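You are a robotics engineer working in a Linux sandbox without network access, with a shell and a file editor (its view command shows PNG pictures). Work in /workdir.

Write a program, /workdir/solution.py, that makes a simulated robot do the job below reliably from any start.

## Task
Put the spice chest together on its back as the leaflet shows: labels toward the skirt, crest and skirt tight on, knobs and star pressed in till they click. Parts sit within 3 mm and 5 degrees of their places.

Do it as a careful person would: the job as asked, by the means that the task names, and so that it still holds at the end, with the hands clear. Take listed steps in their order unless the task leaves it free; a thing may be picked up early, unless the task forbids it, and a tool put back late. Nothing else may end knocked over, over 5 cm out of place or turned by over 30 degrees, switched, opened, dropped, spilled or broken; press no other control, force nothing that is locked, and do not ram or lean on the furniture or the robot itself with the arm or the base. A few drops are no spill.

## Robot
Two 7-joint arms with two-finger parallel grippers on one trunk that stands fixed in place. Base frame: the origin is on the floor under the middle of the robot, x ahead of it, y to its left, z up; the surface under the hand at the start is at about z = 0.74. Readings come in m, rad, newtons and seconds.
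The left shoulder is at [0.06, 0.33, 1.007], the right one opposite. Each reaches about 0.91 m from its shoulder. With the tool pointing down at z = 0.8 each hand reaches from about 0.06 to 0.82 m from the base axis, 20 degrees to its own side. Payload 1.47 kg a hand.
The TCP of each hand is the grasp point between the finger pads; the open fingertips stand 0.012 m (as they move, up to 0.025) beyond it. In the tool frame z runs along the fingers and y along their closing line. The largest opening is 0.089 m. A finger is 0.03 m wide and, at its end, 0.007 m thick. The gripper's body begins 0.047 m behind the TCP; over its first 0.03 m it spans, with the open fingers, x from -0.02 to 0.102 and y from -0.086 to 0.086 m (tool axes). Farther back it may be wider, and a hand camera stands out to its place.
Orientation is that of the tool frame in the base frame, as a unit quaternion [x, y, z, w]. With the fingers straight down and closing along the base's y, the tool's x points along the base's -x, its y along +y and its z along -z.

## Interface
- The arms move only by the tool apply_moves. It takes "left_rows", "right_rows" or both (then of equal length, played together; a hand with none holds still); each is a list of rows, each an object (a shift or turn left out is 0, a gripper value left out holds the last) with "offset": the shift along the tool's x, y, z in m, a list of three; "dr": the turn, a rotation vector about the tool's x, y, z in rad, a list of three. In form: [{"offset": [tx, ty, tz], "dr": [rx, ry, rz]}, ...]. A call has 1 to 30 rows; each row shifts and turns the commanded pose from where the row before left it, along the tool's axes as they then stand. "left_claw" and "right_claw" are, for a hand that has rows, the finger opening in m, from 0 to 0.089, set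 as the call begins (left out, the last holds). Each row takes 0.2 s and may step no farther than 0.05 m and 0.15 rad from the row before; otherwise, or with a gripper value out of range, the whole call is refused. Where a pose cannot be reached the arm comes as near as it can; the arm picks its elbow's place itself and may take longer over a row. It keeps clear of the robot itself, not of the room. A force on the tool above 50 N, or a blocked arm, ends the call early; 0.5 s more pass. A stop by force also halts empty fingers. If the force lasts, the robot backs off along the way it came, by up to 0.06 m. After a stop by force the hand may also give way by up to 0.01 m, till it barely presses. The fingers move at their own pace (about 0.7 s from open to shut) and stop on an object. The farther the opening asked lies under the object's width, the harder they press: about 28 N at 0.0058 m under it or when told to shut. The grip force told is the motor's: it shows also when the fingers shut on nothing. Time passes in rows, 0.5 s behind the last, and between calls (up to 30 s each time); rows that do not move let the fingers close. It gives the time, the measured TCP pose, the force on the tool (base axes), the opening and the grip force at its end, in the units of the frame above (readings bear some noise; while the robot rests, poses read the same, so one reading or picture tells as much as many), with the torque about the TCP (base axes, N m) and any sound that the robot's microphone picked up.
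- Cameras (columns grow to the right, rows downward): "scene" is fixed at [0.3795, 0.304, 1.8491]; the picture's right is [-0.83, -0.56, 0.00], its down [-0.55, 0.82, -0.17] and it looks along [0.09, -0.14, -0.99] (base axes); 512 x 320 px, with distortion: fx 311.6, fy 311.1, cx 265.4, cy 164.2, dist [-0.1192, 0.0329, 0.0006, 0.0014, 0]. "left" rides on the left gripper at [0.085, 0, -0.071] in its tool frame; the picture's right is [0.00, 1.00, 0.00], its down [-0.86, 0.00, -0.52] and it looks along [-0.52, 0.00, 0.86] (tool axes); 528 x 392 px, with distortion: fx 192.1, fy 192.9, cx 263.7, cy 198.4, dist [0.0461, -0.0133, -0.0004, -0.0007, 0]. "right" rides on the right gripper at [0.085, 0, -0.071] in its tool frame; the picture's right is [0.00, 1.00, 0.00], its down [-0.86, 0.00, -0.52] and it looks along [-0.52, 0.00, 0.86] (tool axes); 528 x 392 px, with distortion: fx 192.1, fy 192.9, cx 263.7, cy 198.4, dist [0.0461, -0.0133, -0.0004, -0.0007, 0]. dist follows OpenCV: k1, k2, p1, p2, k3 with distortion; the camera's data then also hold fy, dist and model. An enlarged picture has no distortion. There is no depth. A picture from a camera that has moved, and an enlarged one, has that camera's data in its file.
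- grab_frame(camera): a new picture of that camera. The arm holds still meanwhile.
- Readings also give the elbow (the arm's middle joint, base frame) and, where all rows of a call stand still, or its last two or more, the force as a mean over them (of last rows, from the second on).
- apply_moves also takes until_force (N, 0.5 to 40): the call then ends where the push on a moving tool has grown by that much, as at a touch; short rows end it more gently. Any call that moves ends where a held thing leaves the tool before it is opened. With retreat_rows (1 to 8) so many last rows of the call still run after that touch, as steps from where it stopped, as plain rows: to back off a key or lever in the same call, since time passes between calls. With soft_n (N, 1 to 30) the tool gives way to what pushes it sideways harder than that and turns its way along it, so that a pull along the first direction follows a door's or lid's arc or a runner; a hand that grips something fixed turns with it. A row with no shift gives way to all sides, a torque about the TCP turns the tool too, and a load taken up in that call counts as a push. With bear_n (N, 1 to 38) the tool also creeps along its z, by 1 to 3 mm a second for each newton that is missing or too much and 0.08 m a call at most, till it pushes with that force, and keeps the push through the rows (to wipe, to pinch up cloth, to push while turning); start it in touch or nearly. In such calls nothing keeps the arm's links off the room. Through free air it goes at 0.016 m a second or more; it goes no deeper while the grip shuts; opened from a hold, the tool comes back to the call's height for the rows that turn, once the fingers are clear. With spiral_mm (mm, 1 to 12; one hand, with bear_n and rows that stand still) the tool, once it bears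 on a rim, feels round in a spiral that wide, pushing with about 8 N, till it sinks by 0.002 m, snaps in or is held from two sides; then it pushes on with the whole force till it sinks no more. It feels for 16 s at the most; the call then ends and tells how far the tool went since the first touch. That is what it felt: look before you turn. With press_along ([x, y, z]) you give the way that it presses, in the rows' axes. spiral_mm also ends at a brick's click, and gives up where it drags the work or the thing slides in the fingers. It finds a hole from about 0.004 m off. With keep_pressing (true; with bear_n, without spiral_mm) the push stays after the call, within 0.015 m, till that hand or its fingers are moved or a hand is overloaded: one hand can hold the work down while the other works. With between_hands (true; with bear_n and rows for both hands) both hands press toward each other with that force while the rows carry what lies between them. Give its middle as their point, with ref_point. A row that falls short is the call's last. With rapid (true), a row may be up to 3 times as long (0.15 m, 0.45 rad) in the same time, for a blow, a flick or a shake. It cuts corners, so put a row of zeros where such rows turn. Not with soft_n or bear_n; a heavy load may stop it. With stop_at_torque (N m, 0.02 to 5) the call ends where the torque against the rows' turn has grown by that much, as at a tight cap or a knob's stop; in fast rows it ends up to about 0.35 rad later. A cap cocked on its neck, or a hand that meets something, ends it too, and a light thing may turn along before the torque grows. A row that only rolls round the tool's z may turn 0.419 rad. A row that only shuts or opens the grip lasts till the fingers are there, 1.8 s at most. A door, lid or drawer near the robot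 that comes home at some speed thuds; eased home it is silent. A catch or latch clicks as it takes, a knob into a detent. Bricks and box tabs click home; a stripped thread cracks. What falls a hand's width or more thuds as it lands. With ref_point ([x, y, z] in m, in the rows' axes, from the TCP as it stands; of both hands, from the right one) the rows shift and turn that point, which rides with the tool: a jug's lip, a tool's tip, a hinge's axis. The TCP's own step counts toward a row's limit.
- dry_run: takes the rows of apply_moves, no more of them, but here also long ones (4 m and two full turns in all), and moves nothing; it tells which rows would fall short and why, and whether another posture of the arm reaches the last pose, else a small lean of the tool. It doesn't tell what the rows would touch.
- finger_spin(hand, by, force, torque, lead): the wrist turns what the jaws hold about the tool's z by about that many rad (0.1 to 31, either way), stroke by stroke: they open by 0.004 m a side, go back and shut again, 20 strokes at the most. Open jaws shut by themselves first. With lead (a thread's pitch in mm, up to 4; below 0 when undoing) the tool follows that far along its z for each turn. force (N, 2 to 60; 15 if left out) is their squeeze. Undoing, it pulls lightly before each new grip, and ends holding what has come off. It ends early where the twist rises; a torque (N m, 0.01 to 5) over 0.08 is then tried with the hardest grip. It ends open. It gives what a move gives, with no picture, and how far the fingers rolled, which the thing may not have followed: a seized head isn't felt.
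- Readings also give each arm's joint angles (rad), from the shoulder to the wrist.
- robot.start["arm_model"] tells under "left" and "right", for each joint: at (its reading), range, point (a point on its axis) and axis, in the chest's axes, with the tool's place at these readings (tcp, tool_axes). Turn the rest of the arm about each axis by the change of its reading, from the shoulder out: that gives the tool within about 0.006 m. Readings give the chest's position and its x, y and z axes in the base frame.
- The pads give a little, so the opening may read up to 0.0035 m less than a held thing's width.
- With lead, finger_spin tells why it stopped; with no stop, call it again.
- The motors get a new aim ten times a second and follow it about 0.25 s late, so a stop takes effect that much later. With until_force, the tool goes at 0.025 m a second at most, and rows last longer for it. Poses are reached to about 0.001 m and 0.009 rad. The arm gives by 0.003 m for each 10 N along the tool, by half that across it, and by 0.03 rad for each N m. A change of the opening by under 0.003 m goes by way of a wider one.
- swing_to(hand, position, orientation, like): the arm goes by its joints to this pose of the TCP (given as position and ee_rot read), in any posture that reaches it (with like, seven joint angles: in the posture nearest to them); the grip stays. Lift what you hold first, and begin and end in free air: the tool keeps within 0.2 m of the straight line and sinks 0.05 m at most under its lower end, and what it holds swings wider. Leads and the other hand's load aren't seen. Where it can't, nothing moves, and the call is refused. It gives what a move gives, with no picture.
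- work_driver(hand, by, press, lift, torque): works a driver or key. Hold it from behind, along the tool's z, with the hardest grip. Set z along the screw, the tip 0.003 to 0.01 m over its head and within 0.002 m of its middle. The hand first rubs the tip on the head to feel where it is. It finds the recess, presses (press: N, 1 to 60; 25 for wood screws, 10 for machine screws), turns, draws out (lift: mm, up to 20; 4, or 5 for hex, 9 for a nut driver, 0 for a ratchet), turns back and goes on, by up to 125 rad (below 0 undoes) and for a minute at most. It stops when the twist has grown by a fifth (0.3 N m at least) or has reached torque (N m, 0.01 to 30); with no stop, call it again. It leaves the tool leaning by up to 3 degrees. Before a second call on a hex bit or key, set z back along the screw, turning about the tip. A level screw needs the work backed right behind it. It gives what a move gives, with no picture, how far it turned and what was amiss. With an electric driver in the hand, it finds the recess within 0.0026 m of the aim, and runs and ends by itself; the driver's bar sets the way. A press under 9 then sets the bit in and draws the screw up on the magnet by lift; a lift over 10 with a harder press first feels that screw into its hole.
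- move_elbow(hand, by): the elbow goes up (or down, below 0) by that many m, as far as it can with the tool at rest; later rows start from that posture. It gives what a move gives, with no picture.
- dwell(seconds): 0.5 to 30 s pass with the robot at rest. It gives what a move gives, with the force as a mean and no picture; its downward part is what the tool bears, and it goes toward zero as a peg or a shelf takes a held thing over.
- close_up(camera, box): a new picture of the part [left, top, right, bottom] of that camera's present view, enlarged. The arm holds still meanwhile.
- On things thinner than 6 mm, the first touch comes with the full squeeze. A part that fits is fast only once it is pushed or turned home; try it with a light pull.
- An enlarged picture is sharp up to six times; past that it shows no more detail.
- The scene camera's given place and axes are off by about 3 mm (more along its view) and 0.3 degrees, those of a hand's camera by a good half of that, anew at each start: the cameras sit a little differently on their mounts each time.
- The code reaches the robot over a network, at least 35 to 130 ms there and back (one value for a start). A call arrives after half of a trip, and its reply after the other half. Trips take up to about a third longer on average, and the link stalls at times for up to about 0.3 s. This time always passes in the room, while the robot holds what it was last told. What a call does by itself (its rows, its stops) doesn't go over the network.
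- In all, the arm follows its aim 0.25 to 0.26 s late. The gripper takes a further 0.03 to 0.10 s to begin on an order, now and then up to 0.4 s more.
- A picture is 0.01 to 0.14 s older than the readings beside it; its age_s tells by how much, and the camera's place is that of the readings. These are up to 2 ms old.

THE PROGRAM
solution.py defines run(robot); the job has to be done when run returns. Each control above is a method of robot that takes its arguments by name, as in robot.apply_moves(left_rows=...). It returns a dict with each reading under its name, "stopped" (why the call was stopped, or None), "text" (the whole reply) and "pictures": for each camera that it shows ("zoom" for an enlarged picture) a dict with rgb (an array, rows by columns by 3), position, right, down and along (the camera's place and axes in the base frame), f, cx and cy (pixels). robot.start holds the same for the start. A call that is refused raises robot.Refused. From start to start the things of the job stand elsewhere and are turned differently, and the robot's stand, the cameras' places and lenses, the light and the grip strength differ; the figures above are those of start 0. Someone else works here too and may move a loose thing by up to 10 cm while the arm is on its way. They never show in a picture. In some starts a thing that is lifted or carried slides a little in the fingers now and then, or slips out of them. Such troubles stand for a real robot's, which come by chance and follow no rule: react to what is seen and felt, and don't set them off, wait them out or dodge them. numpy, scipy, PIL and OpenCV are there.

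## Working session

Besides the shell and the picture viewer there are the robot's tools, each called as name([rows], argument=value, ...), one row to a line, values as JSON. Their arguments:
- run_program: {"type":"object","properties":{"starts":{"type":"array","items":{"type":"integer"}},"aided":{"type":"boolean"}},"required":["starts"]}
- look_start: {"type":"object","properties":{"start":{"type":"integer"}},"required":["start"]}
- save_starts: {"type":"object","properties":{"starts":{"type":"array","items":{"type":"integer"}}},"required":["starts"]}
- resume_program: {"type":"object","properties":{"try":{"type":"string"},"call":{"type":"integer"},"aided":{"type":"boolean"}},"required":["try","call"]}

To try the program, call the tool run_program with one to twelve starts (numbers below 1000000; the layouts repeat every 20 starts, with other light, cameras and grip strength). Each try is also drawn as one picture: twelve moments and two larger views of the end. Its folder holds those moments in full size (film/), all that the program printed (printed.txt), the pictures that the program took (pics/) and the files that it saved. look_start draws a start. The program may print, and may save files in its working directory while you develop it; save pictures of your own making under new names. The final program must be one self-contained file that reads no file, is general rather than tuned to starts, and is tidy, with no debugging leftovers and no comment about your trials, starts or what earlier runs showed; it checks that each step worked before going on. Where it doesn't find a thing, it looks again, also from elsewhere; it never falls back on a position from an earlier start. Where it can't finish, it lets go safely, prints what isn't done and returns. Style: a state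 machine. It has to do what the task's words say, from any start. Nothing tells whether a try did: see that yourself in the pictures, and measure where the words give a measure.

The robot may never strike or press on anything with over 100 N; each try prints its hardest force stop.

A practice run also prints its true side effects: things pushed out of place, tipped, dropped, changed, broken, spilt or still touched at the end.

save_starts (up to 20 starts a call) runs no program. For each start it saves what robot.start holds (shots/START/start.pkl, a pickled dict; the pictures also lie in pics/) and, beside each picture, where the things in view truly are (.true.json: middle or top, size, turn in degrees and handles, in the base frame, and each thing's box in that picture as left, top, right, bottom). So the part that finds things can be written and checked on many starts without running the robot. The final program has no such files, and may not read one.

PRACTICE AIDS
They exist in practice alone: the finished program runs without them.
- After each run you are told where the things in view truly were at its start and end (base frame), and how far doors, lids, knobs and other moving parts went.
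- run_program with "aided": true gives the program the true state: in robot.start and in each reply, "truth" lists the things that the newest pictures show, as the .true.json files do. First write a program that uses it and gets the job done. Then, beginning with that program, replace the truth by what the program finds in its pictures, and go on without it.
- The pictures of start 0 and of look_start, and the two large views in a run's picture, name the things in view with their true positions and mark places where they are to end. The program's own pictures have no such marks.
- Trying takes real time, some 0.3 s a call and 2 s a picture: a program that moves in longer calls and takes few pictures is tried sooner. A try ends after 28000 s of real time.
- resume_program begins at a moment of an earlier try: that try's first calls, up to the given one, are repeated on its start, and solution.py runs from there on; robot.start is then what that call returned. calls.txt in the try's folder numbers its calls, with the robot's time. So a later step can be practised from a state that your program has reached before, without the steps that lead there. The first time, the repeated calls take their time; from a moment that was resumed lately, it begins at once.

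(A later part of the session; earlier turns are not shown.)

```bash
cd /workdir; cat src/60_scene.py src/70_pilot.py
```

```text
# ---------------------------------------------------------------------------------------------
# The scene: what stands where
# ---------------------------------------------------------------------------------------------

class Relief:
    """Maps of the table, seen from above."""

    CELL = 2 * MM
    CORNER = np.array([0.05, -0.8])
    SIZE = (560, 880)

    @classmethod
    def cells(cls, points):
        index = ((points[..., :2] - np.float32(cls.CORNER)) / np.float32(cls.CELL) + 0.5).astype(np.int32)
        return np.clip(index[..., 0], 0, cls.SIZE[0] - 1), np.clip(index[..., 1], 0, cls.SIZE[1] - 1)

    @classmethod
    def points(cls, window, height):
        """The points of those cells that two slices pick."""
        x, y = [cls.CORNER[i] + np.arange(cls.SIZE[i])[window[i]] * cls.CELL for i in (0, 1)]
        return np.stack(np.broadcast_arrays(x[:, None], y, height), -1)

    @classmethod
    def window(cls, points, margin=0.0, stride=1):
        low, high = cls.cells(points.min(0) - margin), cls.cells(points.max(0) + margin)
        return tuple(slice(a, b + 1, stride) for a, b in zip(low, high))

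    @classmethod
    def grown(cls, heights, margin):
        size = 2 * round(margin / cls.CELL) + 1
        return cv2.dilate(heights, cv2.getStructuringElement(cv2.MORPH_ELLIPSE, (size, size)))

    @classmethod
    def depth(cls, heights, points):
        """How far the deepest of each set of points lies under the heights."""
        return (heights[cls.cells(points)] - points[..., 2]).max(-1)

    @classmethod
    def inside(cls, mask):
        """How far each cell lies inside the mask."""
        return cv2.distanceTransform(np.uint8(mask), cv2.DIST_L2, 5) * cls.CELL


LEVEL = np.array([6, 6, 0.3, 0.5, 0.5, 80]) * MM
SEATED = np.array([1.2, 1.2, 5, 30, 30, 50]) * MM
EVERYWHERE = np.array([[0.2, -0.6, 0], [1.02, 0.8, 0]])


class Scene:
    """The things of the job, and the table that they stand on."""

    def __init__(self):
        self.rack = Thing('rack', Kind(rack_shape()))
        self.stand = Thing('peg board', Kind(stand_shape()))
        self.case = Thing('case', case_kind())
        self.long = Thing('long divider', divider_kind(long_divider_shape(), 30))
        short, knob = divider_kind(short_divider_shape(), 21), knob_kind()
        self.shorts = [Thing('short divider', short) for _ in range(2)]
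        self.crest = Thing('crest', board_kind(CREST_OUTLINE, [hole(0, 28.5, 16, 5)]))
        self.skirt = Thing('skirt', board_kind(SKIRT_OUTLINE))
        self.drawers = [Thing(colour + ' drawer', drawer_kind(colour))
                        for colour in ('red', 'yellow', 'green', 'blue', 'cream', 'brown')]
        self.star = Thing('star', star_kind())
        self.knobs = [Thing('knob', knob) for _ in range(6)]
        self.dividers, self.boards, self.pegs = [self.long, *self.shorts], [self.crest, self.skirt], [self.star, *self.knobs]
        self.fixtures = [self.rack, self.stand]
        self.things = [self.case, self.rack, self.stand, *self.drawers, *self.boards, *self.dividers, *self.pegs]
        for divider, slot in zip(self.dividers, RACK_SLOTS):
            divider.put(shift(0, slot * MM, 8 * MM), self.rack)
        self.bare = self.off_table = None
        self.unknown = np.full(Relief.SIZE, TABLE, np.float32)
        self.patches = {}

    def standing(self, but=()):
        """The things that stand by themselves at a known place."""
        return [thing for thing in self.things
                if thing.host is None and thing.frame is not None and not thing.held and thing not in but]

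    def patch(self, thing):
        """The window of the maps that a thing covers, and the heights of its top there."""
        key = thing.shape, thing.frame.tobytes()
        if self.patches.get(thing, (None,))[0] != key:
            window = Relief.window(thing.corners, Relief.CELL)
            back = inverse(thing.frame)
            origins = place(back, Relief.points(window, TABLE + 1))
            depths = thing.shape.pierce(origins, -back[:3, 2], 0.5 * MM).min(-1)
            self.patches[thing] = key, window, TABLE + 1 - depths
        return self.patches[thing][1:]

    def heights(self, but=()):
        heights = np.full(Relief.SIZE, TABLE, np.float32)
        for thing in self.standing(but):
            window, top = self.patch(thing)
            heights[window] = np.maximum(heights[window], top)
        return heights

    def map_table(self, views):
        """Finds the bare table top. What stands behind it, like the leaflet, is taken to rise steeply."""
        points = Relief.points(np.s_[::2, ::2], TABLE)
        votes, voters = 0, 0
        for sight in self.sights(None, views):
            agreement, telling = sight.agreement(points, COLOUR['table'])
            weight = telling * norm(points - sight.eye) ** -4
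            votes, voters = votes + weight * (agreement > 0.3), voters + weight
        seen = cv2.resize(cv2.blur(np.float32(votes > 0.55 * voters), (5, 5)), Relief.SIZE[::-1]) > 0.6
        covered = Relief.grown(self.heights(), 10 * MM) > TABLE
        ground = Relief.inside(Relief.inside(~(seen | covered)) < 25 * MM) > 25 * MM
        patches = ndimage.label(Relief.inside(ground) > 15 * MM)[0]
        self.bare = ground & (Relief.inside(patches != np.bincount(patches[patches > 0]).argmax()) < 25 * MM)
        outline = cv2.convexHull(cv2.findNonZero(np.uint8(self.bare)))
        self.off_table = Relief.inside(cv2.fillConvexPoly(np.ones(Relief.SIZE, np.uint8), outline, 0))
        rows = np.arange(Relief.SIZE[0])[:, None]
        behind = np.maximum.accumulate(np.where(Relief.inside(self.bare) > 0, rows, -1))
        rise = np.maximum(2.1 * (rows - behind) * Relief.CELL * (behind >= 0), 0.4 * Relief.inside(~self.bare))
        front = np.median(self.bare.argmax(0)[self.bare.any(0)])
        self.unknown = np.float32(TABLE + np.minimum(rise, 0.28) * (rows > front))

    def sights(self, thing, views):
        others = {other: other.frame for other in self.standing()}
        return [Sight(view, [(other.shape, frame) for other, frame in {**others, **view.loads}.items() if other is not thing])
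                for view in views]

    @staticmethod
    def clearest(sights, shape, frame, count=3):
        """The sights that show most of a shape in that pose."""
        points = place(frame, shape.faces[::5, 0])
        shown = np.array([sight.lookup(points)[2].mean() for sight in sights])
        worth = shown ** 2 / np.array([norm(sight.eye - points.mean(0)) for sight in sights])
        return [sights[i] for i in np.argsort(-worth)[:count] if shown[i] > 0.25 and worth[i] > 0.4 * worth.max()]

    def refit(self, thing, views, frame=None, slack=LEVEL):
        """Fits a thing near to where it should be. None if the views don't show that place."""
        frame = thing.frame if frame is None else frame
        sights = self.clearest(self.sights(thing, views), thing.shape, frame)
        return fit_edges(thing.shape, frame, sights, np.eye(3), slack) if sights else None

    def likely_places(self, thing, sights, region, count):
        """Points on the table, or on other things, round which the views show the thing's colour."""
        shape = thing.shape
        stride = int(np.clip(shape.radius / 5 / Relief.CELL, 1, 6))
        window = Relief.window(region, 0, stride)
        floor = cv2.erode(self.heights([thing]), np.ones((5, 5), np.uint8))[window]
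        tints = {COLOUR[piece.shape.colour] for piece in [thing, *thing.guests]}
        blur, blobs = 0.3 * shape.radius / (stride * Relief.CELL), []
        for height in np.unique(place(thing.kind.rests, shape.heart[None])[:, 0, 2].round(2)):
            points = Relief.points(window, floor + height)
            votes, weights = 0, 0
            for sight in sights:
                agreement, telling = np.max([sight.agreement(points, tint) for tint in tints], 0)
                weight = norm(points - sight.eye) ** -3
                votes, weights = votes + weight * agreement, weights + weight * telling
            share = np.float32(np.clip(votes / (weights + 10), 0, 1))
            blobs.append(cv2.GaussianBlur(share, (0, 0), blur) - cv2.GaussianBlur(share, (0, 0), 2.2 * blur))
        blob = np.max(blobs, 0) * np.interp(self.off_table[window], (0.015, 0.04, 0.15), (1, 0.3, 0))
        peaks = (blob == ndimage.maximum_filter(blob, int(5 * blur))) & (blob > 0.02)
        return Relief.points(window, floor)[peaks][np.argsort(-blob[peaks])[:count]]

    def fit_at(self, thing, sights, point, enough=CONVINCING):
        """The best fit of a thing that lies in any way round a point of some level surface."""
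        shape, kind = thing.shape, thing.kind
        rests = pose(-place(kind.rests, shape.heart[None])[:, 0] * (1, 1, 0)) @ kind.rests
        sights = self.clearest(sights, shape, pose(point) @ rests[0])
        if not sights:
            return Fit(pose(point))
        step = 0.2 * shape.radius
        offsets = np.arange(-2, 3) * step
        places = pose(point) @ shift(offsets[:, None], offsets).reshape(-1, 4, 4)
        fits = []
        for i, rest in enumerate(rests):
            span = 2 * np.pi / (kind.symmetry if i == 0 and not thing.guests else 1)
            poses = product(places, turn(Z, np.arange(0, span - 0.01, 20 * DEG)), rest)
            frames = match_colours(shape, poses, sights, np.eye(3), [0, 1, 5], 0.7 * step, 4 if i == 0 else 2)
            fits += [fit_edges(shape, frame, sights, np.eye(3), LEVEL) for frame in frames]
            if max(fit.merit for fit in fits) > enough:
                break
        return max(fits, key=lambda fit: fit.merit)

    def hunt(self, things, views, region=EVERYWHERE):
        """Looks for things of one kind in a region, and notes where they are."""
        sights = self.sights(things[0], views)
        fits = []
        for point in self.likely_places(things[0], sights, region, 2 * len(things) + 6):
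            fits.append(self.fit_at(things[0], sights, point))
            if sum(fit.merit > CONVINCING for fit in fits) == len(things):
                break
        missing = list(things)
        for fit in sorted(fits, key=lambda fit: -fit.merit):
            taken = any(norm(thing.frame[:3, 3] - fit.frame[:3, 3]) < thing.shape.radius
                        for thing in things if thing not in missing)
            if missing and fit.good and not taken:
                missing.pop().put(fit.frame)

    def hunt_lost(self, views, region=EVERYWHERE):
        lost = [thing for thing in self.things if thing.host is None and thing.frame is None]
        for _, group in itertools.groupby(lost, lambda thing: thing.shape):
            self.hunt(list(group), views, region)

    def confirm(self, thing, views):
        """Tells whether the views show a thing about where it should be, and if so notes its exact pose."""
        fit = self.refit(thing, views)
        if fit and fit.good:
            thing.put(self.refit(thing, views, fit.frame).frame)
        return bool(fit and fit.good)

    def identify(self, thing, views):
        """Like confirm, but also tries the other ways in which the thing may lie about there."""
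        best = self.refit(thing, views)
        if best is None:
            return False
        if best.merit < CONVINCING or (thing.kind.tumbles and not thing.guests):
            heart = place(thing.frame, thing.shape.heart[None])[0]
            floor = max(thing.corners[:, 2].min(), TABLE)
            other = self.fit_at(thing, self.sights(thing, views), np.r_[heart[:2], floor], enough=np.inf)
            if other.merit > best.merit + 0.02:
                best = other
        if best.good:
            thing.put(best.frame)
        return best.good

    def review(self, views, region=EVERYWHERE):
        """Checks all things in a region against new views, and looks for those that aren't where they were."""
        for thing in self.standing():
            if np.all((region[0, :2] < thing.middle[:2]) & (thing.middle[:2] < region[1, :2])):
                fit = self.refit(thing, views)
                if fit:
                    thing.put(fit.frame if fit.good else None)
        self.hunt_lost(views, region)

    def fit_in_hand(self, thing, view, tool):
        """Fits a held thing, which may have slid down between the pads or, less likely, swivelled."""
        shape, axes, sights = thing.shape, tool[:3, :3], self.sights(thing, [view])
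        slack = np.array([1.5, 0.5, 2, 8, 0.7 / shape.radius, 12]) * MM
        best, pads = Fit(thing.frame), tool[:3, 3] + 15 * MM * axes[:, 2]
        for pitch in sorted(np.arange(-24, 25, 8) * DEG, key=abs):
            for slide in np.arange(0, 18, 3) * MM:
                start = about(pads, axes, [0, 0, 0, 0, pitch, 0]) @ raised(thing.frame, -slide)
                fit = fit_edges(shape, start, sights, axes, slack, (2.5 * MM, 1.2 * MM))
                if fit.pinned + fit.merit > best.pinned + best.merit + 0.1:
                    best = fit
            if best.good:
                break
        return best


# ---------------------------------------------------------------------------------------------
# Getting about
# ---------------------------------------------------------------------------------------------

SURVEY = {      # places of the hand cameras, with the heading of the hand in degrees
    'left': [(0.36, 0.46, 1.10, -135), (0.55, 0.22, 1.06, -90), (0.72, 0.17, 1.05, 0), (0.66, 0.42, 1.04, 0),
             (0.54, 0.50, 1.08, 80), (0.42, 0.20, 1.06, 125)],
    'right': [(0.36, -0.22, 1.08, 165), (0.60, 0.04, 1.06, 90), (0.70, -0.14, 1.04, 0), (0.58, -0.38, 1.06, -80),
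              (0.46, -0.10, 1.06, -125)],
}
PARKED = {'left': shift(0.3, 0.5, 1.1) @ turn(Z, 40 * DEG) @ DOWN,
          'right': shift(0.3, -0.5, 1.1) @ turn(Z, -40 * DEG) @ DOWN}


class Pilot:
    """Takes the hands through free air, over all that stands on the table, one hand at a time."""

    def __init__(self, rig, scene):
        self.rig, self.scene = rig, scene

    def park(self, arm):
        if apart(arm.aim, PARKED[arm.side])[0] > 0.05:
            self.cross(arm, PARKED[arm.side])

    def travel(self, arm, target, claw=None):
        self.park(self.rig.other(arm))
        self.cross(arm, target, claw)

    def cross(self, arm, target, claw=None):
        """Rises as far as the way needs, goes over to the target, and comes down there."""
        hand = Hand.at(max(arm.width, claw or 0))
        bulk = np.r_[hand.finger_points[::2] + 5 * MM * Z, hand.palm_points]
        if arm.load:
            bulk = np.r_[bulk, place(inverse(arm.hold.tool), arm.load.shape.edges[:, 0])]
        heights = Relief.grown(np.maximum(self.scene.heights(), self.scene.unknown), 16 * MM)
        level = 0
        for _ in range(6):
            (first, start), (last, end) = [arm.reachable(raised(tool, max(level - tool[2, 3], 0)))
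                                           for tool in (arm.aim, target)]
            short = np.abs(end - start).max() < 0.5
            path = arm.chain.forward(np.linspace(start, end, 25))[0]
            lack = Relief.depth(heights, place(path, bulk)) + 12 * MM
            if lack.max() <= 0:
                break
            level = max((path[:, 2, 3] + lack)[lack > 0].max(), path[[0, -1], 2, 3].min() + lack.max()) + 5 * MM
        target = arm.reachable(target)[0]
        if apart(arm.aim, first)[0] > 3 * MM:
            arm.glide(first)
        if short or not arm.swing(last, end):
            arm.glide([last, target], claw=claw)
        elif claw is not None or apart(last, target)[0] > 1 * MM:
            arm.glide(target, claw=claw)

    def survey(self, arm, round_number):
        """Views of that arm's side of the table; each round takes them from other places."""
        views = []
        for x, y, z, heading in SURVEY[arm.side]:
            aside = 0.04 * np.sin(np.array([2.0, 1.3]) * round_number)
            camera = shift(x - abs(aside[0]), y + aside[1], z) @ turn(Z, heading * DEG + 0.7 * np.sin(round_number)) @ DOWN
            self.travel(arm, camera @ pose(-arm.mount[:3, 3]))
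            views.append(arm.look())
        return views

    def look_round(self, point, distance=0.25):
        """Two views of a place from different sides."""
        cameras = product(pose(point), round_the_clock(12), DOWN, turn(Y, np.radians([-15, 0, 20, 40, 60])),
                          shift(z=-distance), turn(Y, -10 * DEG), turn(Z, np.pi / 2))
        views = []
        for _ in range(2):
            tools = cameras @ inverse(self.rig.left.mount)
            arm, way = Surroundings(self.scene).best_way(self.rig.arms, tools[:, None], 0.06)
            self.travel(arm, way[0])
            views.append(arm.look())
            cameras = cameras[norm(cameras[:, :3, 3] - views[0].frame[:3, 3]) > 0.45 * distance]
        return views
```

```bash
cd /workdir; cat src/65_planner.py
```

```text
# ---------------------------------------------------------------------------------------------
# Planning: which arm takes a part in which grip, and where it puts it down on the way
# ---------------------------------------------------------------------------------------------

GRIP_ROOM, TIGHT_ROOM = 15 * MM, 7 * MM     # how much wider than a part the fingers open
NO_WAY = 20.0                               # costs are counted in moves of a part; this many mean never
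BOARD_GAPS = np.array([40, 43, 46, 50]) * MM
CASE_ZONE = ((-114, -77, -9), (114, 77, 99))    # zones are boxes in the case's frame, in millimetres


@dataclass(eq=False)
class Spot:
    """A pose for a part, in its host's frame if it has one."""
    local: np.ndarray
    host: Thing = None
    depth: float = 0.0          # how deep the part goes into the host
    drop: float = 0.0           # how far above this pose it may be let go
    cost: float = 0.0
    room: float = TIGHT_ROOM

    @property
    def frame(self):
        return self.host.frame @ self.local if self.host else self.local


@dataclass
class Stance:
    """How an arm stands to take a part from a spot, or to leave it there."""
    arm: Arm
    grip: Grip
    spot: Spot
    twin: np.ndarray
    lift: float                 # how far above the spot the fingers have to stop
    cost: float

    @property
    def tool(self):
        return self.spot.frame @ self.twin @ self.grip.tool

    @property
    def opening(self):
        return min(self.grip.width + self.spot.room, Arm.WIDEST)


class Surroundings:
    """What a hand has to keep clear of, and what a pose of the tool costs there."""

    def __init__(self, scene, but=()):
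        heights = scene.heights(but)
        self.close, self.near = Relief.grown(heights, 2 * MM), Relief.grown(heights, 6 * MM)
        self.unknown = scene.unknown

    @staticmethod
    def strain(arm, tools):
        """Costs of tool poses for an arm, going by the poses alone."""
        slant, stretch = lean(tools @ DOWN), arm.chain.stretch(tools)
        cost = 0.35 * slant ** 2 + 0.4 * slant ** 4 + 8 * np.maximum(stretch - 0.94, 0)
        cost += 0.3 * np.maximum(-tools[..., 2, 0], 0)
        return np.where((slant < 78 * DEG) & (stretch < 1.03) & (np.abs(tools[..., 2, 1]) < 0.25), cost, np.inf)

    @staticmethod
    def detour(arm, tools):
        """Small costs for poses that are far from where the tool is now."""
        distance, angle = apart(tools, arm.aim)
        return 0.02 * (distance + angle) + 0.05 * ((distance > 0.12) | (angle > 0.2))

    def clearance(self, tools, width, opening):
        """How far the hand has to be lifted from each pose to be clear, and the cost of cramped ones."""
        hand = Hand.at(opening)
        fingers = place(tools, hand.finger_points + (fingertip(width) - fingertip(opening)) * Z)
        palm = place(tools, hand.palm_points)
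        lift = np.maximum(Relief.depth(self.close, fingers) + 1 * MM, Relief.depth(self.near, palm) + 4 * MM)
        cramped = Relief.depth(self.near, fingers) > np.maximum(lift, 0) + 2 * MM
        trespass = np.maximum(Relief.depth(self.unknown, fingers), Relief.depth(self.unknown, palm) + 10 * MM)
        return np.maximum(lift, 0), 0.12 * cramped + 30 * np.maximum(trespass, 0)

    def best_way(self, arms, ways, width=0.0):
        """Of some ways for the tool (rows of poses), the clear one that suits an arm best, with that arm."""
        lift, cramped = self.clearance(ways, width, width)
        cramped[lift > 0] = np.inf
        costs = np.array([(self.strain(arm, ways) + self.detour(arm, ways) + cramped).mean(-1) for arm in arms])
        for arm, row in zip(arms, costs):
            tried = np.argsort(row)[:30]
            good = arm.chain.solve(ways[tried].reshape(-1, 4, 4))[1].reshape(len(tried), -1).all(-1)
            row[np.setdiff1d(np.arange(len(row)), tried[good])] = np.inf
        if np.isinf(costs.min()):
            raise Setback('no hand gets there')
        side, way = np.unravel_index(costs.argmin(), costs.shape)
        return arms[side], ways[way]


class Routes:
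    """All ways to bring a part from its starts, or from the hand that holds it, over stops to its goals.

    Costs have the axes spot, twin, grip and arm. They begin as rough ones; clearance and reach are only
    worked out round the cheapest route, again and again, till that route is sound.
    """

    def __init__(self, part, arms, surroundings, starts, stops, goals, shunned):
        self.part, self.arms, self.surroundings = part, arms, surroundings
        self.spots = [*starts, *stops, *goals]
        self.is_start, self.is_stop, self.is_goal = np.repeat(np.eye(3, dtype=bool), [len(starts), len(stops), len(goals)], 1)
        self.holder = next((arm for arm in arms if arm.load is part), None)
        self.grips = [*part.kind.grips] + ([self.holder.hold] if self.holder else [])
        frames = np.array([spot.frame for spot in self.spots])
        self.tools = frames[:, None, None] @ (part.kind.twins[:, None] @ np.array([grip.tool for grip in self.grips]))
        costs = np.stack([surroundings.strain(arm, self.tools) for arm in arms], -1)
        for i, grip in enumerate(self.grips):
            costs[:, :, i] += np.array([grip.cost + shunned.get((grip, arm), 0) for arm in arms]) / 2
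            costs[:, :, i][place(self.tools[:, :, i], Hand.at(grip.width).corners)[..., 2].min(-1) < TABLE] = np.inf
        detours = np.stack([surroundings.detour(arm, self.tools) for arm in arms], -1)
        is_start, is_goal = self.is_start[:, None, None, None], self.is_goal[:, None, None, None]
        is_held = np.arange(len(self.grips))[:, None] >= len(part.kind.grips)
        self.take = np.where(is_goal | is_held, np.inf, costs + detours * is_start)
        self.leave = np.where(is_start, np.inf, costs + detours * is_held)
        self.lifts, self.checked = np.zeros(costs.shape), np.isinf(costs)

    def check(self, entry):
        """Works out the true costs of an entry, and of the most promising others at its spot."""
        index, spot = entry[0], self.spots[entry[0]]
        waiting = np.where(self.checked[index], np.inf, np.minimum(self.take[index], self.leave[index]))
        waiting[:, entry[2], entry[3]] -= 2
        waiting[entry[1:]] = -NO_WAY
        chosen = np.argsort(waiting, None)[:min(120, np.isfinite(waiting).sum())]
        twin, grip, side = np.unravel_index(chosen, waiting.shape)
        tools, widths = self.tools[index, twin, grip], np.array([self.grips[i].width for i in grip])
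        lift, cost = np.zeros((2, len(chosen)))
        for width in np.unique(widths):
            these = widths == width
            lift[these], cost[these] = self.surroundings.clearance(tools[these], width, min(width + spot.room, Arm.WIDEST))
        cost[lift > spot.drop] = np.inf
        for i, arm in enumerate(self.arms):
            these = (side == i) & np.isfinite(cost)
            if these.any():
                both = np.r_[tools[these], raised(tools[these], max(spot.depth + 0.01, 0.025))]
                cost[these] += np.where(arm.chain.solve(both)[1].reshape(2, -1).all(0), 0, np.inf)
        entries = index, twin, grip, side
        self.take[entries] += np.where(lift > 0, np.inf, cost)
        self.leave[entries] += cost + 10 * lift
        self.lifts[entries], self.checked[entries] = lift, True

    def trace(self, must_stop):
        """The cost of the cheapest route as things stand, and its entries: by turns to take and to leave."""
        fees = np.array([spot.cost for spot in self.spots])[:, None, None]
        take, leave = self.take.min(1), self.leave.min(1) + fees
        onward = np.where(self.is_goal, 0, NO_WAY)
        for _ in range(4):
            departures = take + 1 + (leave + onward[:, None, None]).min(0)
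            onward = np.minimum(onward, departures.min((1, 2)))
        arrivals = leave + onward[:, None, None]
        first = np.where(self.is_goal[:, None, None] & must_stop, np.inf, arrivals)
        entries = []
        if self.holder:
            grip, side = len(self.grips) - 1, self.arms.index(self.holder)
            cost = first[:, grip, side].min()
        else:
            options = np.where(self.is_start[:, None, None], take + fees + first.min(0), np.inf)
            (spot, grip, side), cost = np.unravel_index(options.argmin(), options.shape), options.min()
            entries.append((spot, self.take[spot, :, grip, side].argmin(), grip, side))
        for ends in [first] + [arrivals] * 4:
            spot = ends[:, grip, side].argmin()
            entries.append((spot, self.leave[spot, :, grip, side].argmin(), grip, side))
            if not 0 < onward[spot] < NO_WAY:
                break
            grip, side = np.unravel_index(departures[spot].argmin(), departures[spot].shape)
            entries.append((spot, self.take[spot, :, grip, side].argmin(), grip, side))
        return cost, entries

    def next_stance(self, must_stop, limit):
        """The first stance of the cheapest sound route, if that costs less than the limit."""
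        for _ in range(150):
            cost, entries = self.trace(must_stop)
            if not cost < limit:
                break
            doubtful = [entry for entry in entries if not self.checked[entry]]
            if not doubtful:
                spot, twin, grip, side = entries[0]
                return Stance(self.arms[side], self.grips[grip], self.spots[spot], self.part.kind.twins[twin],
                              self.lifts[entries[0]], cost)
            for entry in doubtful:
                self.check(entry)
        return None


class Planner:
    """Chooses where the case should lie, and how each part gets to its place."""

    def __init__(self, scene, arms):
        self.scene, self.arms = scene, arms
        self.reserved = []          # zones that are kept free: pairs of a pose and a box in it
        self.shunned = {}

    def plan(self, part, goals, must_stop=False):
        """The next stance for a part on its way to one of the goals, or None if there is no way."""
        with part.by_itself():
            surroundings = Surroundings(self.scene, [part])
        starts = [] if part.held else self.starts(part)

        def search(stops, limit):
            if stops or goals:
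                routes = Routes(part, self.arms, surroundings, starts, stops, goals, self.shunned)
                return routes.next_stance(must_stop, limit)

        return search([], 1.1) or search(self.stops(part), np.inf if part.held or must_stop else NO_WAY)

    @staticmethod
    def starts(part):
        """The part's pose, and those that closing fingers can push it into."""
        axis, most = part.kind.give if lean(part.frame) < 0.2 else (part.frame[2, :3], 30)
        pivot = pose(part.shape.middle)
        return [Spot(part.frame @ pivot @ turn(axis, share * most * DEG) @ inverse(pivot),
                     cost=cost + 0.2 * (share != 0) + 0.6 * abs(share), room=room + 0.045 * abs(share) * most * DEG)
                for share in (np.linspace(-1, 1, 7) if most else [0])
                for room, cost in ((GRIP_ROOM, 0), (TIGHT_ROOM, 0.2))]

    def stops(self, part):
        """Spots where a part can wait: in the rack or the peg board, and on the free table."""
        scene, kind = self.scene, part.kind
        spots = []
        if part in scene.dividers:
            spots = [Spot(shift(0, slot * MM, 8 * MM), scene.rack, 14 * MM, room=GRIP_ROOM) for slot in RACK_SLOTS]
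        if part in scene.pegs:
            spots = [Spot(shift(x * MM, y * MM, STAND_TOP - PEG) @ spin, scene.stand, PEG, 3 * MM, room=GRIP_ROOM)
                     for x, y in STAND_HOLES for spin in turn(Z, np.arange(0, 72, 24 if part is scene.star else 72) * DEG)]
        spots = [spot for spot in spots if spot.host.frame is not None
                 and all(norm(guest.local[:2, 3] - spot.local[:2, 3]) > 0.02 for guest in spot.host.guests)]

        free = scene.bare & (scene.heights([part]) <= TABLE)
        everywhere = Relief.points(np.s_[:, :], TABLE)
        for frame, zone in self.reserved:
            free &= ~within(place(inverse(raised(frame, -part.shape.corners[:, 2].max())), everywhere), zone)
        room = Relief.inside(free)
        places, roomy = everywhere[::5, ::5].reshape(-1, 3), room[::5, ::5].ravel()
        farther = np.max([norm((places - arm.chain.shoulder)[:, :2]) for arm in self.arms], 0)
        worth = np.minimum(roomy, part.shape.radius + 0.025) - 0.15 * np.maximum(farther - 0.6, 0)
        worth[roomy < min(part.shape.radius, 0.035)] = -np.inf
        for _ in range(12):
            if np.isinf(worth.max()) or not kind.steady:
                break
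            middle = places[worth.argmax()]
            worth[norm(places - middle) < 0.06] = -np.inf
            rests = kind.rests[list(kind.steady if lean(part.frame) > 0.2 else kind.steady[:1])]
            rests = pose(-place(rests, part.shape.middle[None])[:, 0] * (1, 1, 0)) @ rests
            frames = product(pose(middle), round_the_clock(8), rests)
            margins = room[Relief.cells(place(frames, part.shape.edges[::3, 0]))].min(-1)
            spots += [Spot(frame, drop=4 * MM * (part in scene.pegs), room=GRIP_ROOM,
                           cost=0.3 * (lean(frame) > 0.2) + 15 * max(0.025 - margin, 0))
                      for frame, margin in zip(frames, margins) if margin > 7 * MM]
        return spots

    def lane(self, board, gap=BOARD_GAPS[2]):
        """The zones in which a board is put down before the case, and in which fingers and knuckles stand behind it."""
        side = 1 if board is self.scene.crest else -1
        end = 65 + (gap + board.shape.corners[:, 1].max()) / MM
        return [((-half, side * 65, floor), (half, side * (end + behind), 99))
                for half, behind, floor in ((110, 3, -9), (26, 45, -9), (58, 58, 38))]

    def blockers(self, site, zones, but=()):
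        """For a pose of the case, or many: whether each loose part reaches into these zones of it."""
        scene, blocking = self.scene, {}
        for thing in scene.standing([scene.case, *scene.fixtures, *but]):
            outline = thing.shape.edges[::len(thing.shape.edges) // 40, 0]
            points = place(inverse(site) @ thing.frame, outline)
            blocking[thing] = np.any([within(points, zone).any(-1) for zone in zones], 0)
        return blocking

    def sites(self):
        """Poses for the case with room for both boards, the cheapest first, and which of them leave it where it is."""
        scene = self.scene
        grid = Relief.points(Relief.window(np.array([[0.3, -0.2], [0.8, 0.55]]), stride=8), TABLE).reshape(-1, 3)
        sites = np.r_[scene.case.frame @ scene.case.kind.twins, product(pose(grid), round_the_clock(24))]
        staying = np.arange(len(sites)) < 2
        main = min(self.arms, key=lambda arm: norm(arm.chain.shoulder - scene.long.middle))
        farthest = np.array([[-85, -40, 0], [85, -40, 0], [-85, 40, 0], [85, 40, 0], [0, 190, 0], [0, -168, 0]]) * MM
        spans = norm((place(sites, farthest) - main.chain.shoulder)[..., :2])
        fit = (spans.max(-1) < np.where(staying, 0.71, 0.69)) & (spans.min(-1) > 0.28)
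        fixed = np.maximum(scene.heights(set(scene.things) - set(scene.fixtures)), scene.unknown - 10 * MM) > TABLE
        lanes = self.lane(scene.crest) + self.lane(scene.skirt)
        for zone, needs_table in zip([CASE_ZONE, *lanes[::3], *lanes[1::3]], (True, True, True, False, False)):
            (left, near, _), (right, end, _) = np.multiply(zone, MM)
            points = np.stack(np.meshgrid(np.linspace(left, right, 12), np.linspace(near, end, 8), 0), -1).reshape(-1, 3)
            scaled = points * np.where(staying[fit], 0.95, 1.02)[:, None, None]
            fit[fit] = ~(fixed | (needs_table & ~scene.bare))[Relief.cells(place(sites[fit], scaled))].any(-1)
        sites, staying = sites[fit], staying[fit]
        costs = 1.3 * ~staying + 6 * np.maximum(spans[fit].max(-1) - 0.66, 0)
        under, beside = self.blockers(sites, [CASE_ZONE]), self.blockers(sites, lanes)
        for thing in under:
            handing_over = np.min([np.interp(norm((thing.middle - arm.chain.shoulder)[:2]), (0.7, 0.82), (0, 0.8))
                                   + np.interp(norm((sites[:, :3, 3] - arm.chain.shoulder)[:, :2]), (0.64, 0.78), (0, 0.8))
                                   for arm in self.arms], 0)
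            in_lane = beside[thing] * (0.4 if thing in scene.boards else 1)
            costs += np.max([1.2 * (under[thing] & ~staying), in_lane, np.minimum(handing_over, 0.8)], 0)
        order = np.argsort(costs)
        return sites[order], staying[order]


def within(points, zone):
    """Which points lie in a box that is given by two corners, in millimetres."""
    low, high = np.sort(zone, 0) * MM
    return ((low < points) & (points < high)).all(-1)
```

```bash
cd /workdir; cat src/40_vision.py src/45_calibration.py
```

```text
# ---------------------------------------------------------------------------------------------
# Vision
# ---------------------------------------------------------------------------------------------

TONE_LOW, TONE_STEP, TONE_BINS = np.array([-2.2, -0.5, -1.5]), np.array([0.1, 0.03, 0.035]), (32, 62, 62)


def colour_table():
    """For each bin of tones: how well it agrees with each colour of the palette, from -1 to 1."""
    tones = TONE_LOW + (np.indices(TONE_BINS).reshape(3, -1).T + 0.5) * TONE_STEP
    distance = np.stack([norm((tones - mean) / spread) for mean, spread in PALETTE.values()], -1)
    nearest = np.minimum(distance.min(-1, keepdims=True), 3.5)
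    agreement = np.clip(1 - (distance - nearest) / 1.2, -1, 1)
    return np.c_[agreement, np.zeros(len(tones))].astype(np.float32)


AGREEMENT = colour_table()


def tones_of(rgb):
    mix = np.array([[1 / 3, 1 / 3, 1 / 3], [1, -1, 0], [0, -1, 1]], np.float32)
    return cv2.transform(np.log(rgb.astype(np.float32) + 6), mix)


def sample(image, pixels):
    """Interpolated values of an image at pixels (n, m, 2)."""
    return cv2.remap(image, np.float32(pixels), None, cv2.INTER_LINEAR, borderMode=cv2.BORDER_REPLICATE)


@dataclass
class Lens:
    """What is learnt about a camera: how it really sits on its mount, and how it sees the table top."""
    error: np.ndarray = field(default_factory=lambda: np.eye(4))
    table: np.ndarray = field(default_factory=lambda: np.array([4.7, -0.17, 0.09]))


class View:
    """One picture with its camera, and the hands and their loads as they stood at the time."""

    COARSE = 4

    def __init__(self, picture, lens):
        self.rgb, self.lens = picture['rgb'], lens
        self.hands, self.loads = [], {}
        axes = np.c_[picture['right'], picture['down'], picture['along']]
        self.given = pose(picture['position'], Rotation.from_matrix(axes).as_matrix())
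        self.focal = np.array([picture['f'], picture.get('fy', picture['f'])])
        self.centre = np.array([picture['cx'], picture['cy']])
        self.distortion = np.array(picture.get('dist', np.zeros(5)), float)
        self.size = np.array(self.rgb.shape[1::-1])
        self.cache = {}

    @property
    def frame(self):
        return self.given @ self.lens.error

    def remember(self, key, make):
        if key not in self.cache:
            self.cache[key] = make()
        return self.cache[key]

    def project(self, points):
        """Pixels of points, and which of them lie in the picture."""
        frame = self.frame
        local = (points - frame[:3, 3]) @ frame[:3, :3]
        depth = np.maximum(local[..., 2], 1e-3)
        x, y = np.clip(local[..., 0] / depth, -1.6, 1.6), np.clip(local[..., 1] / depth, -1.6, 1.6)
        if self.distortion.any():
            k1, k2, p1, p2, k3 = self.distortion
            r = x * x + y * y
            gain = 1 + r * (k1 + r * (k2 + r * k3)) + 2 * (p1 * y + p2 * x)
            x, y = x * gain + p2 * r, y * gain + p1 * r
        u, v = x * self.focal[0] + self.centre[0], y * self.focal[1] + self.centre[1]
        inside = (local[..., 2] > 0.02) & (u > 1) & (v > 1) & (u < self.size[0] - 2) & (v < self.size[1] - 2)
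        return np.stack([u, v], -1), inside

    def local_rays(self, pixels):
        matrix = np.array([[self.focal[0], 0, self.centre[0]], [0, self.focal[1], self.centre[1]], [0, 0, 1]])
        flat = cv2.undistortPoints(np.reshape(pixels, (-1, 1, 2)).astype(float), matrix, self.distortion)
        return unit(np.c_[flat[:, 0], np.ones(len(flat))]).reshape(np.shape(pixels)[:-1] + (3,))

    def grain(self, point):
        """The size of a pixel at that point."""
        return abs((point - self.frame[:3, 3]) @ self.frame[:3, 2]) / self.focal[0]

    def tones(self):
        return cv2.GaussianBlur(tones_of(self.rgb), (0, 0), 0.7)

    def table_tones(self, expected, tolerance):
        """The tones of those pixels that probably show the table top."""
        tones = tones_of(self.rgb[:self.size[1] * 3 // 4:5, ::5]).reshape(-1, 3)
        return tones[(np.abs(tones - expected) < (0.9, tolerance, tolerance)).all(-1)]

    def bins(self):
        """Each pixel's row in the table of colours."""
        def make():
            table = self.table_tones(self.lens.table, 0.06)
            level = np.percentile(table[:, 0], 60) if len(table) > 400 else self.lens.table[0]
            reference = np.r_[np.clip(level, self.lens.table[0] - 0.2, self.lens.table[0] + 0.4), self.lens.table[1:]]
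            index = ((self.tones() - np.float32(reference + TONE_LOW)) / np.float32(TONE_STEP)).astype(np.int32)
            return np.ravel_multi_index(np.moveaxis(index, -1, 0), TONE_BINS, mode='clip').astype(np.int32)
        return self.remember('bins', make)

    def layer(self, body, frame):
        """A coarse rendering of one body: its window in the picture, distances and colours."""
        def make():
            grid = np.stack(np.meshgrid(*[np.arange(0, n, self.COARSE) + 1.5 for n in self.size]), -1)
            rays = self.remember('rays', lambda: np.float32(self.local_rays(grid)))
            eye = inverse(frame) @ self.frame
            towards = (body.middle - eye[:3, 3]) @ eye[:3, :3]
            cone = np.sqrt(1 - (body.radius / norm(towards)) ** 2) if norm(towards) > body.radius else -1
            cells = np.flatnonzero(rays @ unit(towards) > cone)
            hits = body.pierce(eye[:3, 3], rotate(eye, rays.reshape(-1, 3)[cells]))
            hits[hits < 0] = np.inf
            met = np.isfinite(hits).any(-1)
            return cells[met], hits[met].min(-1), body.tints[hits[met].argmin(-1)]
        return self.remember((body, frame.tobytes()), make)

    def backdrop(self, others):
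        """Coarse pictures of the distance to, and the colour of, the robot and other known things."""
        shape = tuple(-(-self.size[::-1] // self.COARSE))
        distance, tint = np.full(shape, 9.0, np.float32), np.full(shape, -1)
        for body, frame in self.hands + others:
            cells, near, colours = self.layer(body, frame)
            front = near < distance.flat[cells]
            distance.flat[cells[front]], tint.flat[cells[front]] = near[front], colours[front]
        return cv2.erode(distance, np.ones((3, 3), np.uint8)), tint


class Sight:
    """A view as it is used to find one thing among known others."""

    def __init__(self, view, others):
        self.view, self.eye = view, view.frame[:3, 3]
        self.distance, self.tint = view.backdrop(others)

    def lookup(self, points):
        """For points: pixel rows and columns, whether they can be seen, and the colour known behind."""
        pixels, inside = self.view.project(points)
        column, row = np.moveaxis(np.where(inside[..., None], pixels + 0.5, 0).astype(int), -1, 0)
        cell = row // View.COARSE, column // View.COARSE
        return row, column, inside & (norm(points - self.eye) < self.distance[cell] + 4 * MM), self.tint[cell]

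    def agreement(self, points, tints):
        """How well the colours at points agree with those given, and where that says anything."""
        row, column, seen, behind = self.lookup(points)
        telling = seen & (behind != tints)
        return AGREEMENT[self.view.bins()[row, column], tints] * telling, telling

    def coverage(self, shape, poses):
        """For each pose, roughly: the agreeing less the disagreeing share of the surface."""
        eyes = place(inverse(poses), self.eye[None])
        faces, tints = shape.faces[::3], shape.face_tints[::3]
        facing = np.maximum(np.sum(unit(eyes - shape.middle) * faces[:, 1], -1), 0)
        return np.average(self.agreement(place(poses, faces[:, 0]), tints)[0], -1, facing + 1e-6)

    def visible_edges(self, shape, frame):
        """The edge samples that the shape doesn't hide itself, and which of all are on an outline."""
        eye = place(inverse(frame), self.eye[None])[0]
        point, tangent, first, second = np.swapaxes(shape.edges, 0, 1)
        outline = np.sum((eye - point) * first, -1) * np.sum((eye - point) * second, -1) < 0
        chosen = np.flatnonzero((outline | shape.sharp) & (norm(np.cross(unit(eye - point), tangent)) > 0.3))
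        return chosen[shape.shows(point[chosen], eye)], outline

    def probes(self, shape, frame):
        """Points of the shape that should show a colour (weight over 0) and points round it that should not."""
        eye = place(inverse(frame), self.eye[None])[0]
        facing = np.sum(unit(eye - shape.faces[:, 0]) * shape.faces[:, 1], -1)
        faces = np.flatnonzero(facing > 0.1)
        faces = faces[shape.shows(shape.faces[faces, 0], eye)]
        edges, outline = self.visible_edges(shape, frame)
        edges = edges[outline[edges]][::2]
        point, tangent, first, second = np.swapaxes(shape.edges[edges], 0, 1)
        out = unit(np.cross(point - eye, tangent))
        out *= np.sign(np.sum(out * (first + second), -1, keepdims=True)) * (1.2 * MM + 0.02 * shape.radius)
        rim = np.isinf(shape.pierce(eye, point + out - eye)).all(-1)
        band = np.full(rim.sum(), 0.5 / max(rim.sum(), 1))
        return (np.concatenate([shape.faces[faces, 0], (point - out)[rim], (point + out)[rim]]),
                np.concatenate([shape.face_tints[faces], shape.edge_tints[edges][rim], shape.edge_tints[edges][rim]]),
                np.concatenate([facing[faces] / facing[faces].sum(), band, -band]))

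    def colour_match(self, shape, frame):
        """The agreeing less the disagreeing share of the visible surface, and the share that tells anything."""
        points, tints, weights = self.probes(shape, frame)
        agreement, telling = self.agreement(place(frame, points), tints)
        return agreement @ np.maximum(weights, 0) / 1.5, telling @ np.maximum(weights, 0) / 1.5

    def edge_profiles(self, shape, frame, reach):
        """The visible edge points, the way across each, and the picture's edges along that way."""
        chosen, outline = self.visible_edges(shape, frame)
        point, tangent = shape.edges[:, 0], shape.edges[:, 1]
        world = place(frame, point)
        chosen = chosen[self.lookup(world[chosen])[2]]
        if len(chosen) < 6:
            return None
        world, tangent = world[chosen], rotate(frame, tangent[chosen])
        across = unit(np.cross(world - self.eye, tangent))
        grain = max(self.view.grain(world.mean(0)), reach / 14)
        offsets = np.linspace(-1, 1, 41) * (reach + 2 * grain)
        line = world[:, None] + offsets[:, None] * across[:, None]
        tones = self.view.remember('tones', self.view.tones)
        profile = np.mean([sample(tones, self.view.project(line + s * grain * tangent[:, None])[0])
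                           for s in (-0.8, 0.8)], 0)
        width = 0.6 * grain / (offsets[1] - offsets[0])
        slope = ndimage.gaussian_filter1d(profile, width, axis=1, order=1, mode='nearest') * 3.5 * width
        step = norm(slope * (1, 1.6, 1.6))
        peak = (step >= ndimage.maximum_filter1d(step, 3, axis=1)) & (np.abs(offsets) < offsets[-1] - grain)
        strength = peak * step ** 2 / (step ** 2 + 0.07 ** 2)
        rise, bend = np.gradient(step, axis=1), np.diff(step, 2, axis=1, prepend=0, append=0)
        fine = np.clip(-rise / np.minimum(bend, -1e-6), -0.5, 0.5) * (offsets[1] - offsets[0])
        return point[chosen], world, across, offsets + fine, strength, outline[chosen], np.full(len(chosen), grain)


@dataclass
class Fit:
    """A pose, with how well the pictures bear it out."""
    frame: np.ndarray
    outline: float = 0.0        # the share of its edges that were found
    colour: float = 0.0         # the agreement of its colours
    pinned: float = 0.0         # the share of its edges found, counting those that fix the pose

    @property
    def merit(self):
        return self.outline + 0.4 * self.colour

    @property
    def good(self):
        return self.outline > 0.55 and self.colour > 0.2 and self.merit > 0.78


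CONVINCING = 0.97


def about(centre, axes, change):
    """The motion that shifts and turns by the change, in these axes and about this centre."""
    pivot = pose(centre, axes)
    return pivot @ twist(change) @ inverse(pivot)


def fit_edges(shape, frame, sights, axes, slack, reaches=(4 * MM, 1.5 * MM)):
    """Moves a pose, by about the slack (six numbers in those axes), till the shape's edges lie on the pictures'."""
    start, change = frame, np.zeros(6)
    centre = place(start, shape.middle[None])[0]
    for reach in reaches:
        profiles = [found for found in (sight.edge_profiles(shape, frame, reach) for sight in sights) if found]
        if not profiles:
            return Fit(start)
        point, origin, across, offsets, strength, outline, grain = map(np.concatenate, zip(*profiles))
        finest = np.maximum(0.3 * MM, 0.55 * grain)
        for share in (0.7, 0.5, 0.35, 0.25, 0.15, 0.1, 0.1):
            world = place(frame, point)
            miss = offsets - np.sum((world - origin) * across, -1, keepdims=True)
            spread = np.maximum(share * reach, finest)
            pull = strength * np.exp(-0.5 * (miss / spread[:, None]) ** 2)
            mass = pull.sum(-1) + 1e-9
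            weight = mass / (mass + 0.3) * np.where(outline, 1, 0.5) / (3 * finest) ** 2
            rows = np.c_[across @ axes, np.cross(world - centre, across) @ axes]
            normal = rows.T @ (weight[:, None] * rows) + np.diag(slack ** -2.0)
            change += np.linalg.solve(normal, rows.T @ (weight * np.sum(pull * miss, -1) / mass) - change / slack ** 2)
            frame = about(centre, axes, change) @ start
    found = np.max(strength * np.exp(-0.5 * (miss / (1.6 * finest[:, None])) ** 2), -1)
    agreeing, telling = np.sum([sight.colour_match(shape, frame) for sight in sights], 0)
    return Fit(frame, np.average(found, weights=np.where(outline, 1, 0.3)), agreeing / (telling + 0.05),
               np.average(found, weights=norm(rows * slack) ** 2))


def distinct(shape, poses, scores, count, spacing):
    """The best of the poses, leaving out those that bring the shape near to where a better one has it."""
    marks = place(poses, shape.middle + shape.radius * np.array([X, Y, Z, -X]) * 0.7)
    chosen, scores = [], scores.copy()
    while len(chosen) < count and np.isfinite(scores.max()):
        chosen.append(scores.argmax())
        scores[norm(marks - marks[chosen[-1]]).max(-1) < spacing] = -np.inf
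    return poses[chosen]


def match_colours(shape, poses, sights, axes, free, step, count):
    """Climbs from the best of the poses, along three free motions, to where the colours agree most."""
    moves = np.zeros((27, 6))
    moves[:, free] = list(itertools.product((0, -1, 1), repeat=3))
    moves[:, 3:] /= shape.radius
    steps = step * 0.65 ** np.arange(max(2, np.log(0.9 * MM / step) / np.log(0.65)))
    rough = np.sum([sight.coverage(shape, poses) for sight in sights], 0)
    peaks, heights = [], []
    for frame in distinct(shape, poses, rough, 2 * count, 1.5 * step):
        for i, size in enumerate(steps):
            if i % 3 == 0:
                probes = [sight.probes(shape, frame) for sight in sights]
            tried = about(place(frame, shape.middle[None])[0], axes, moves * size) @ frame
            scores = np.sum([sight.agreement(place(tried, points), tints)[0] @ weights
                             for sight, (points, tints, weights) in zip(sights, probes)], 0)
            frame = tried[scores.argmax()]
        peaks.append(frame)
        heights.append(scores.max())
    return distinct(shape, np.array(peaks), np.array(heights), count, 3 * MM)


def learn_table_colour(lens, views):
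    for tolerance in (0.15, 0.08, 0.05):
        tones = np.concatenate([view.table_tones(lens.table, tolerance) for view in views])
        if len(tones) > 1000:
            lens.table = np.median(tones, 0)


def table_matches(views):
    """Marks on the table top found in two views each: rows of the two views' numbers and the two pixels."""
    half, search = 13, 15
    middle = np.mean([view.frame[:2, 3] for view in views], 0)
    steps = np.arange(-380, 380) * MM
    plane = np.stack(np.broadcast_arrays(middle[0] + steps, middle[1] + steps[:, None], TABLE), -1)
    photos, masks = [], []
    for view in views:
        pixels = view.project(plane)[0]
        light = sample(view.tones()[..., 0], pixels)
        photos.append(cv2.GaussianBlur(light, (0, 0), 1.0) - cv2.GaussianBlur(light, (0, 0), 4.0))
        steep = norm(plane[..., :2] - view.frame[:2, 3]) < 1.3 * (view.frame[2, 3] - TABLE)
        bare = np.uint8((Sight(view, []).agreement(plane, COLOUR['table'])[0] > 0) & steep)
        bare = cv2.morphologyEx(bare, cv2.MORPH_CLOSE, np.ones((9, 9), np.uint8))
        bare[:half + search], bare[-half - search:], bare[:, :half + search], bare[:, -half - search:] = 0, 0, 0, 0
        masks.append(cv2.erode(bare, np.ones((2 * half + 7,) * 2, np.uint8)))
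    matches = []
    for a, b in itertools.permutations(range(len(views)), 2):
        marks = cv2.goodFeaturesToTrack(photos[a], 40, 0.03, 14, mask=masks[a] & masks[b], blockSize=9)
        for u, v in [] if marks is None else marks[:, 0].astype(int):
            reach = half + search
            likeness = cv2.matchTemplate(photos[b][v - reach:v + reach + 1, u - reach:u + reach + 1],
                                         photos[a][v - half:v + half + 1, u - half:u + half + 1], cv2.TM_CCOEFF_NORMED)
            row, column = np.unravel_index(likeness.argmax(), likeness.shape)
            if likeness.max() < 0.7 or not (0 < row < 2 * search and 0 < column < 2 * search):
                continue
            lines = likeness[row, column - 1:column + 2], likeness[row - 1:row + 2, column]
            fine = [(low - high) / (2 * (low - 2 * top + high) - 1e-9) for low, top, high in lines]
            moved = plane[v, u] + np.r_[np.array([column, row]) - search + fine, 0] * MM
            matches.append([a, b, *views[a].project(plane[v, u])[0], *views[b].project(moved)[0]])
    return np.reshape(matches, (-1, 6))


def calibrate(lens, views):
    """Finds how a hand camera sits on its mount, so that its views agree about the table top. Tells if they do."""
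    learn_table_colour(lens, views)
    matches = table_matches(views)
    if len(matches) < 30:
        return False
    given = np.array([view.given for view in views])[matches[:, :2].astype(int)]
    rays = np.array([[views[int(a)].local_rays(pixels[:2]), views[int(b)].local_rays(pixels[2:])]
                     for a, b, *pixels in matches])

    def disagreement(error):
        frames = given @ twist(error * MM)
        way = np.einsum('...ij,...j->...i', frames[..., :3, :3], rays)
        spots = frames[..., :2, 3] + way[..., :2] * (TABLE - frames[..., 2, 3:]) / way[..., 2:]
        return np.r_[(spots[:, 0] - spots[:, 1]).ravel() / MM, 0.05 * error]

    error = np.zeros(6)
    for scale in (2.0, 0.35):
        result = least_squares(disagreement, error, loss='cauchy', f_scale=scale)
        error = result.x
    lens.error = twist(error * MM)
    for view in views:
        view.cache.clear()
    return np.median(np.abs(result.fun)) < 0.5
```

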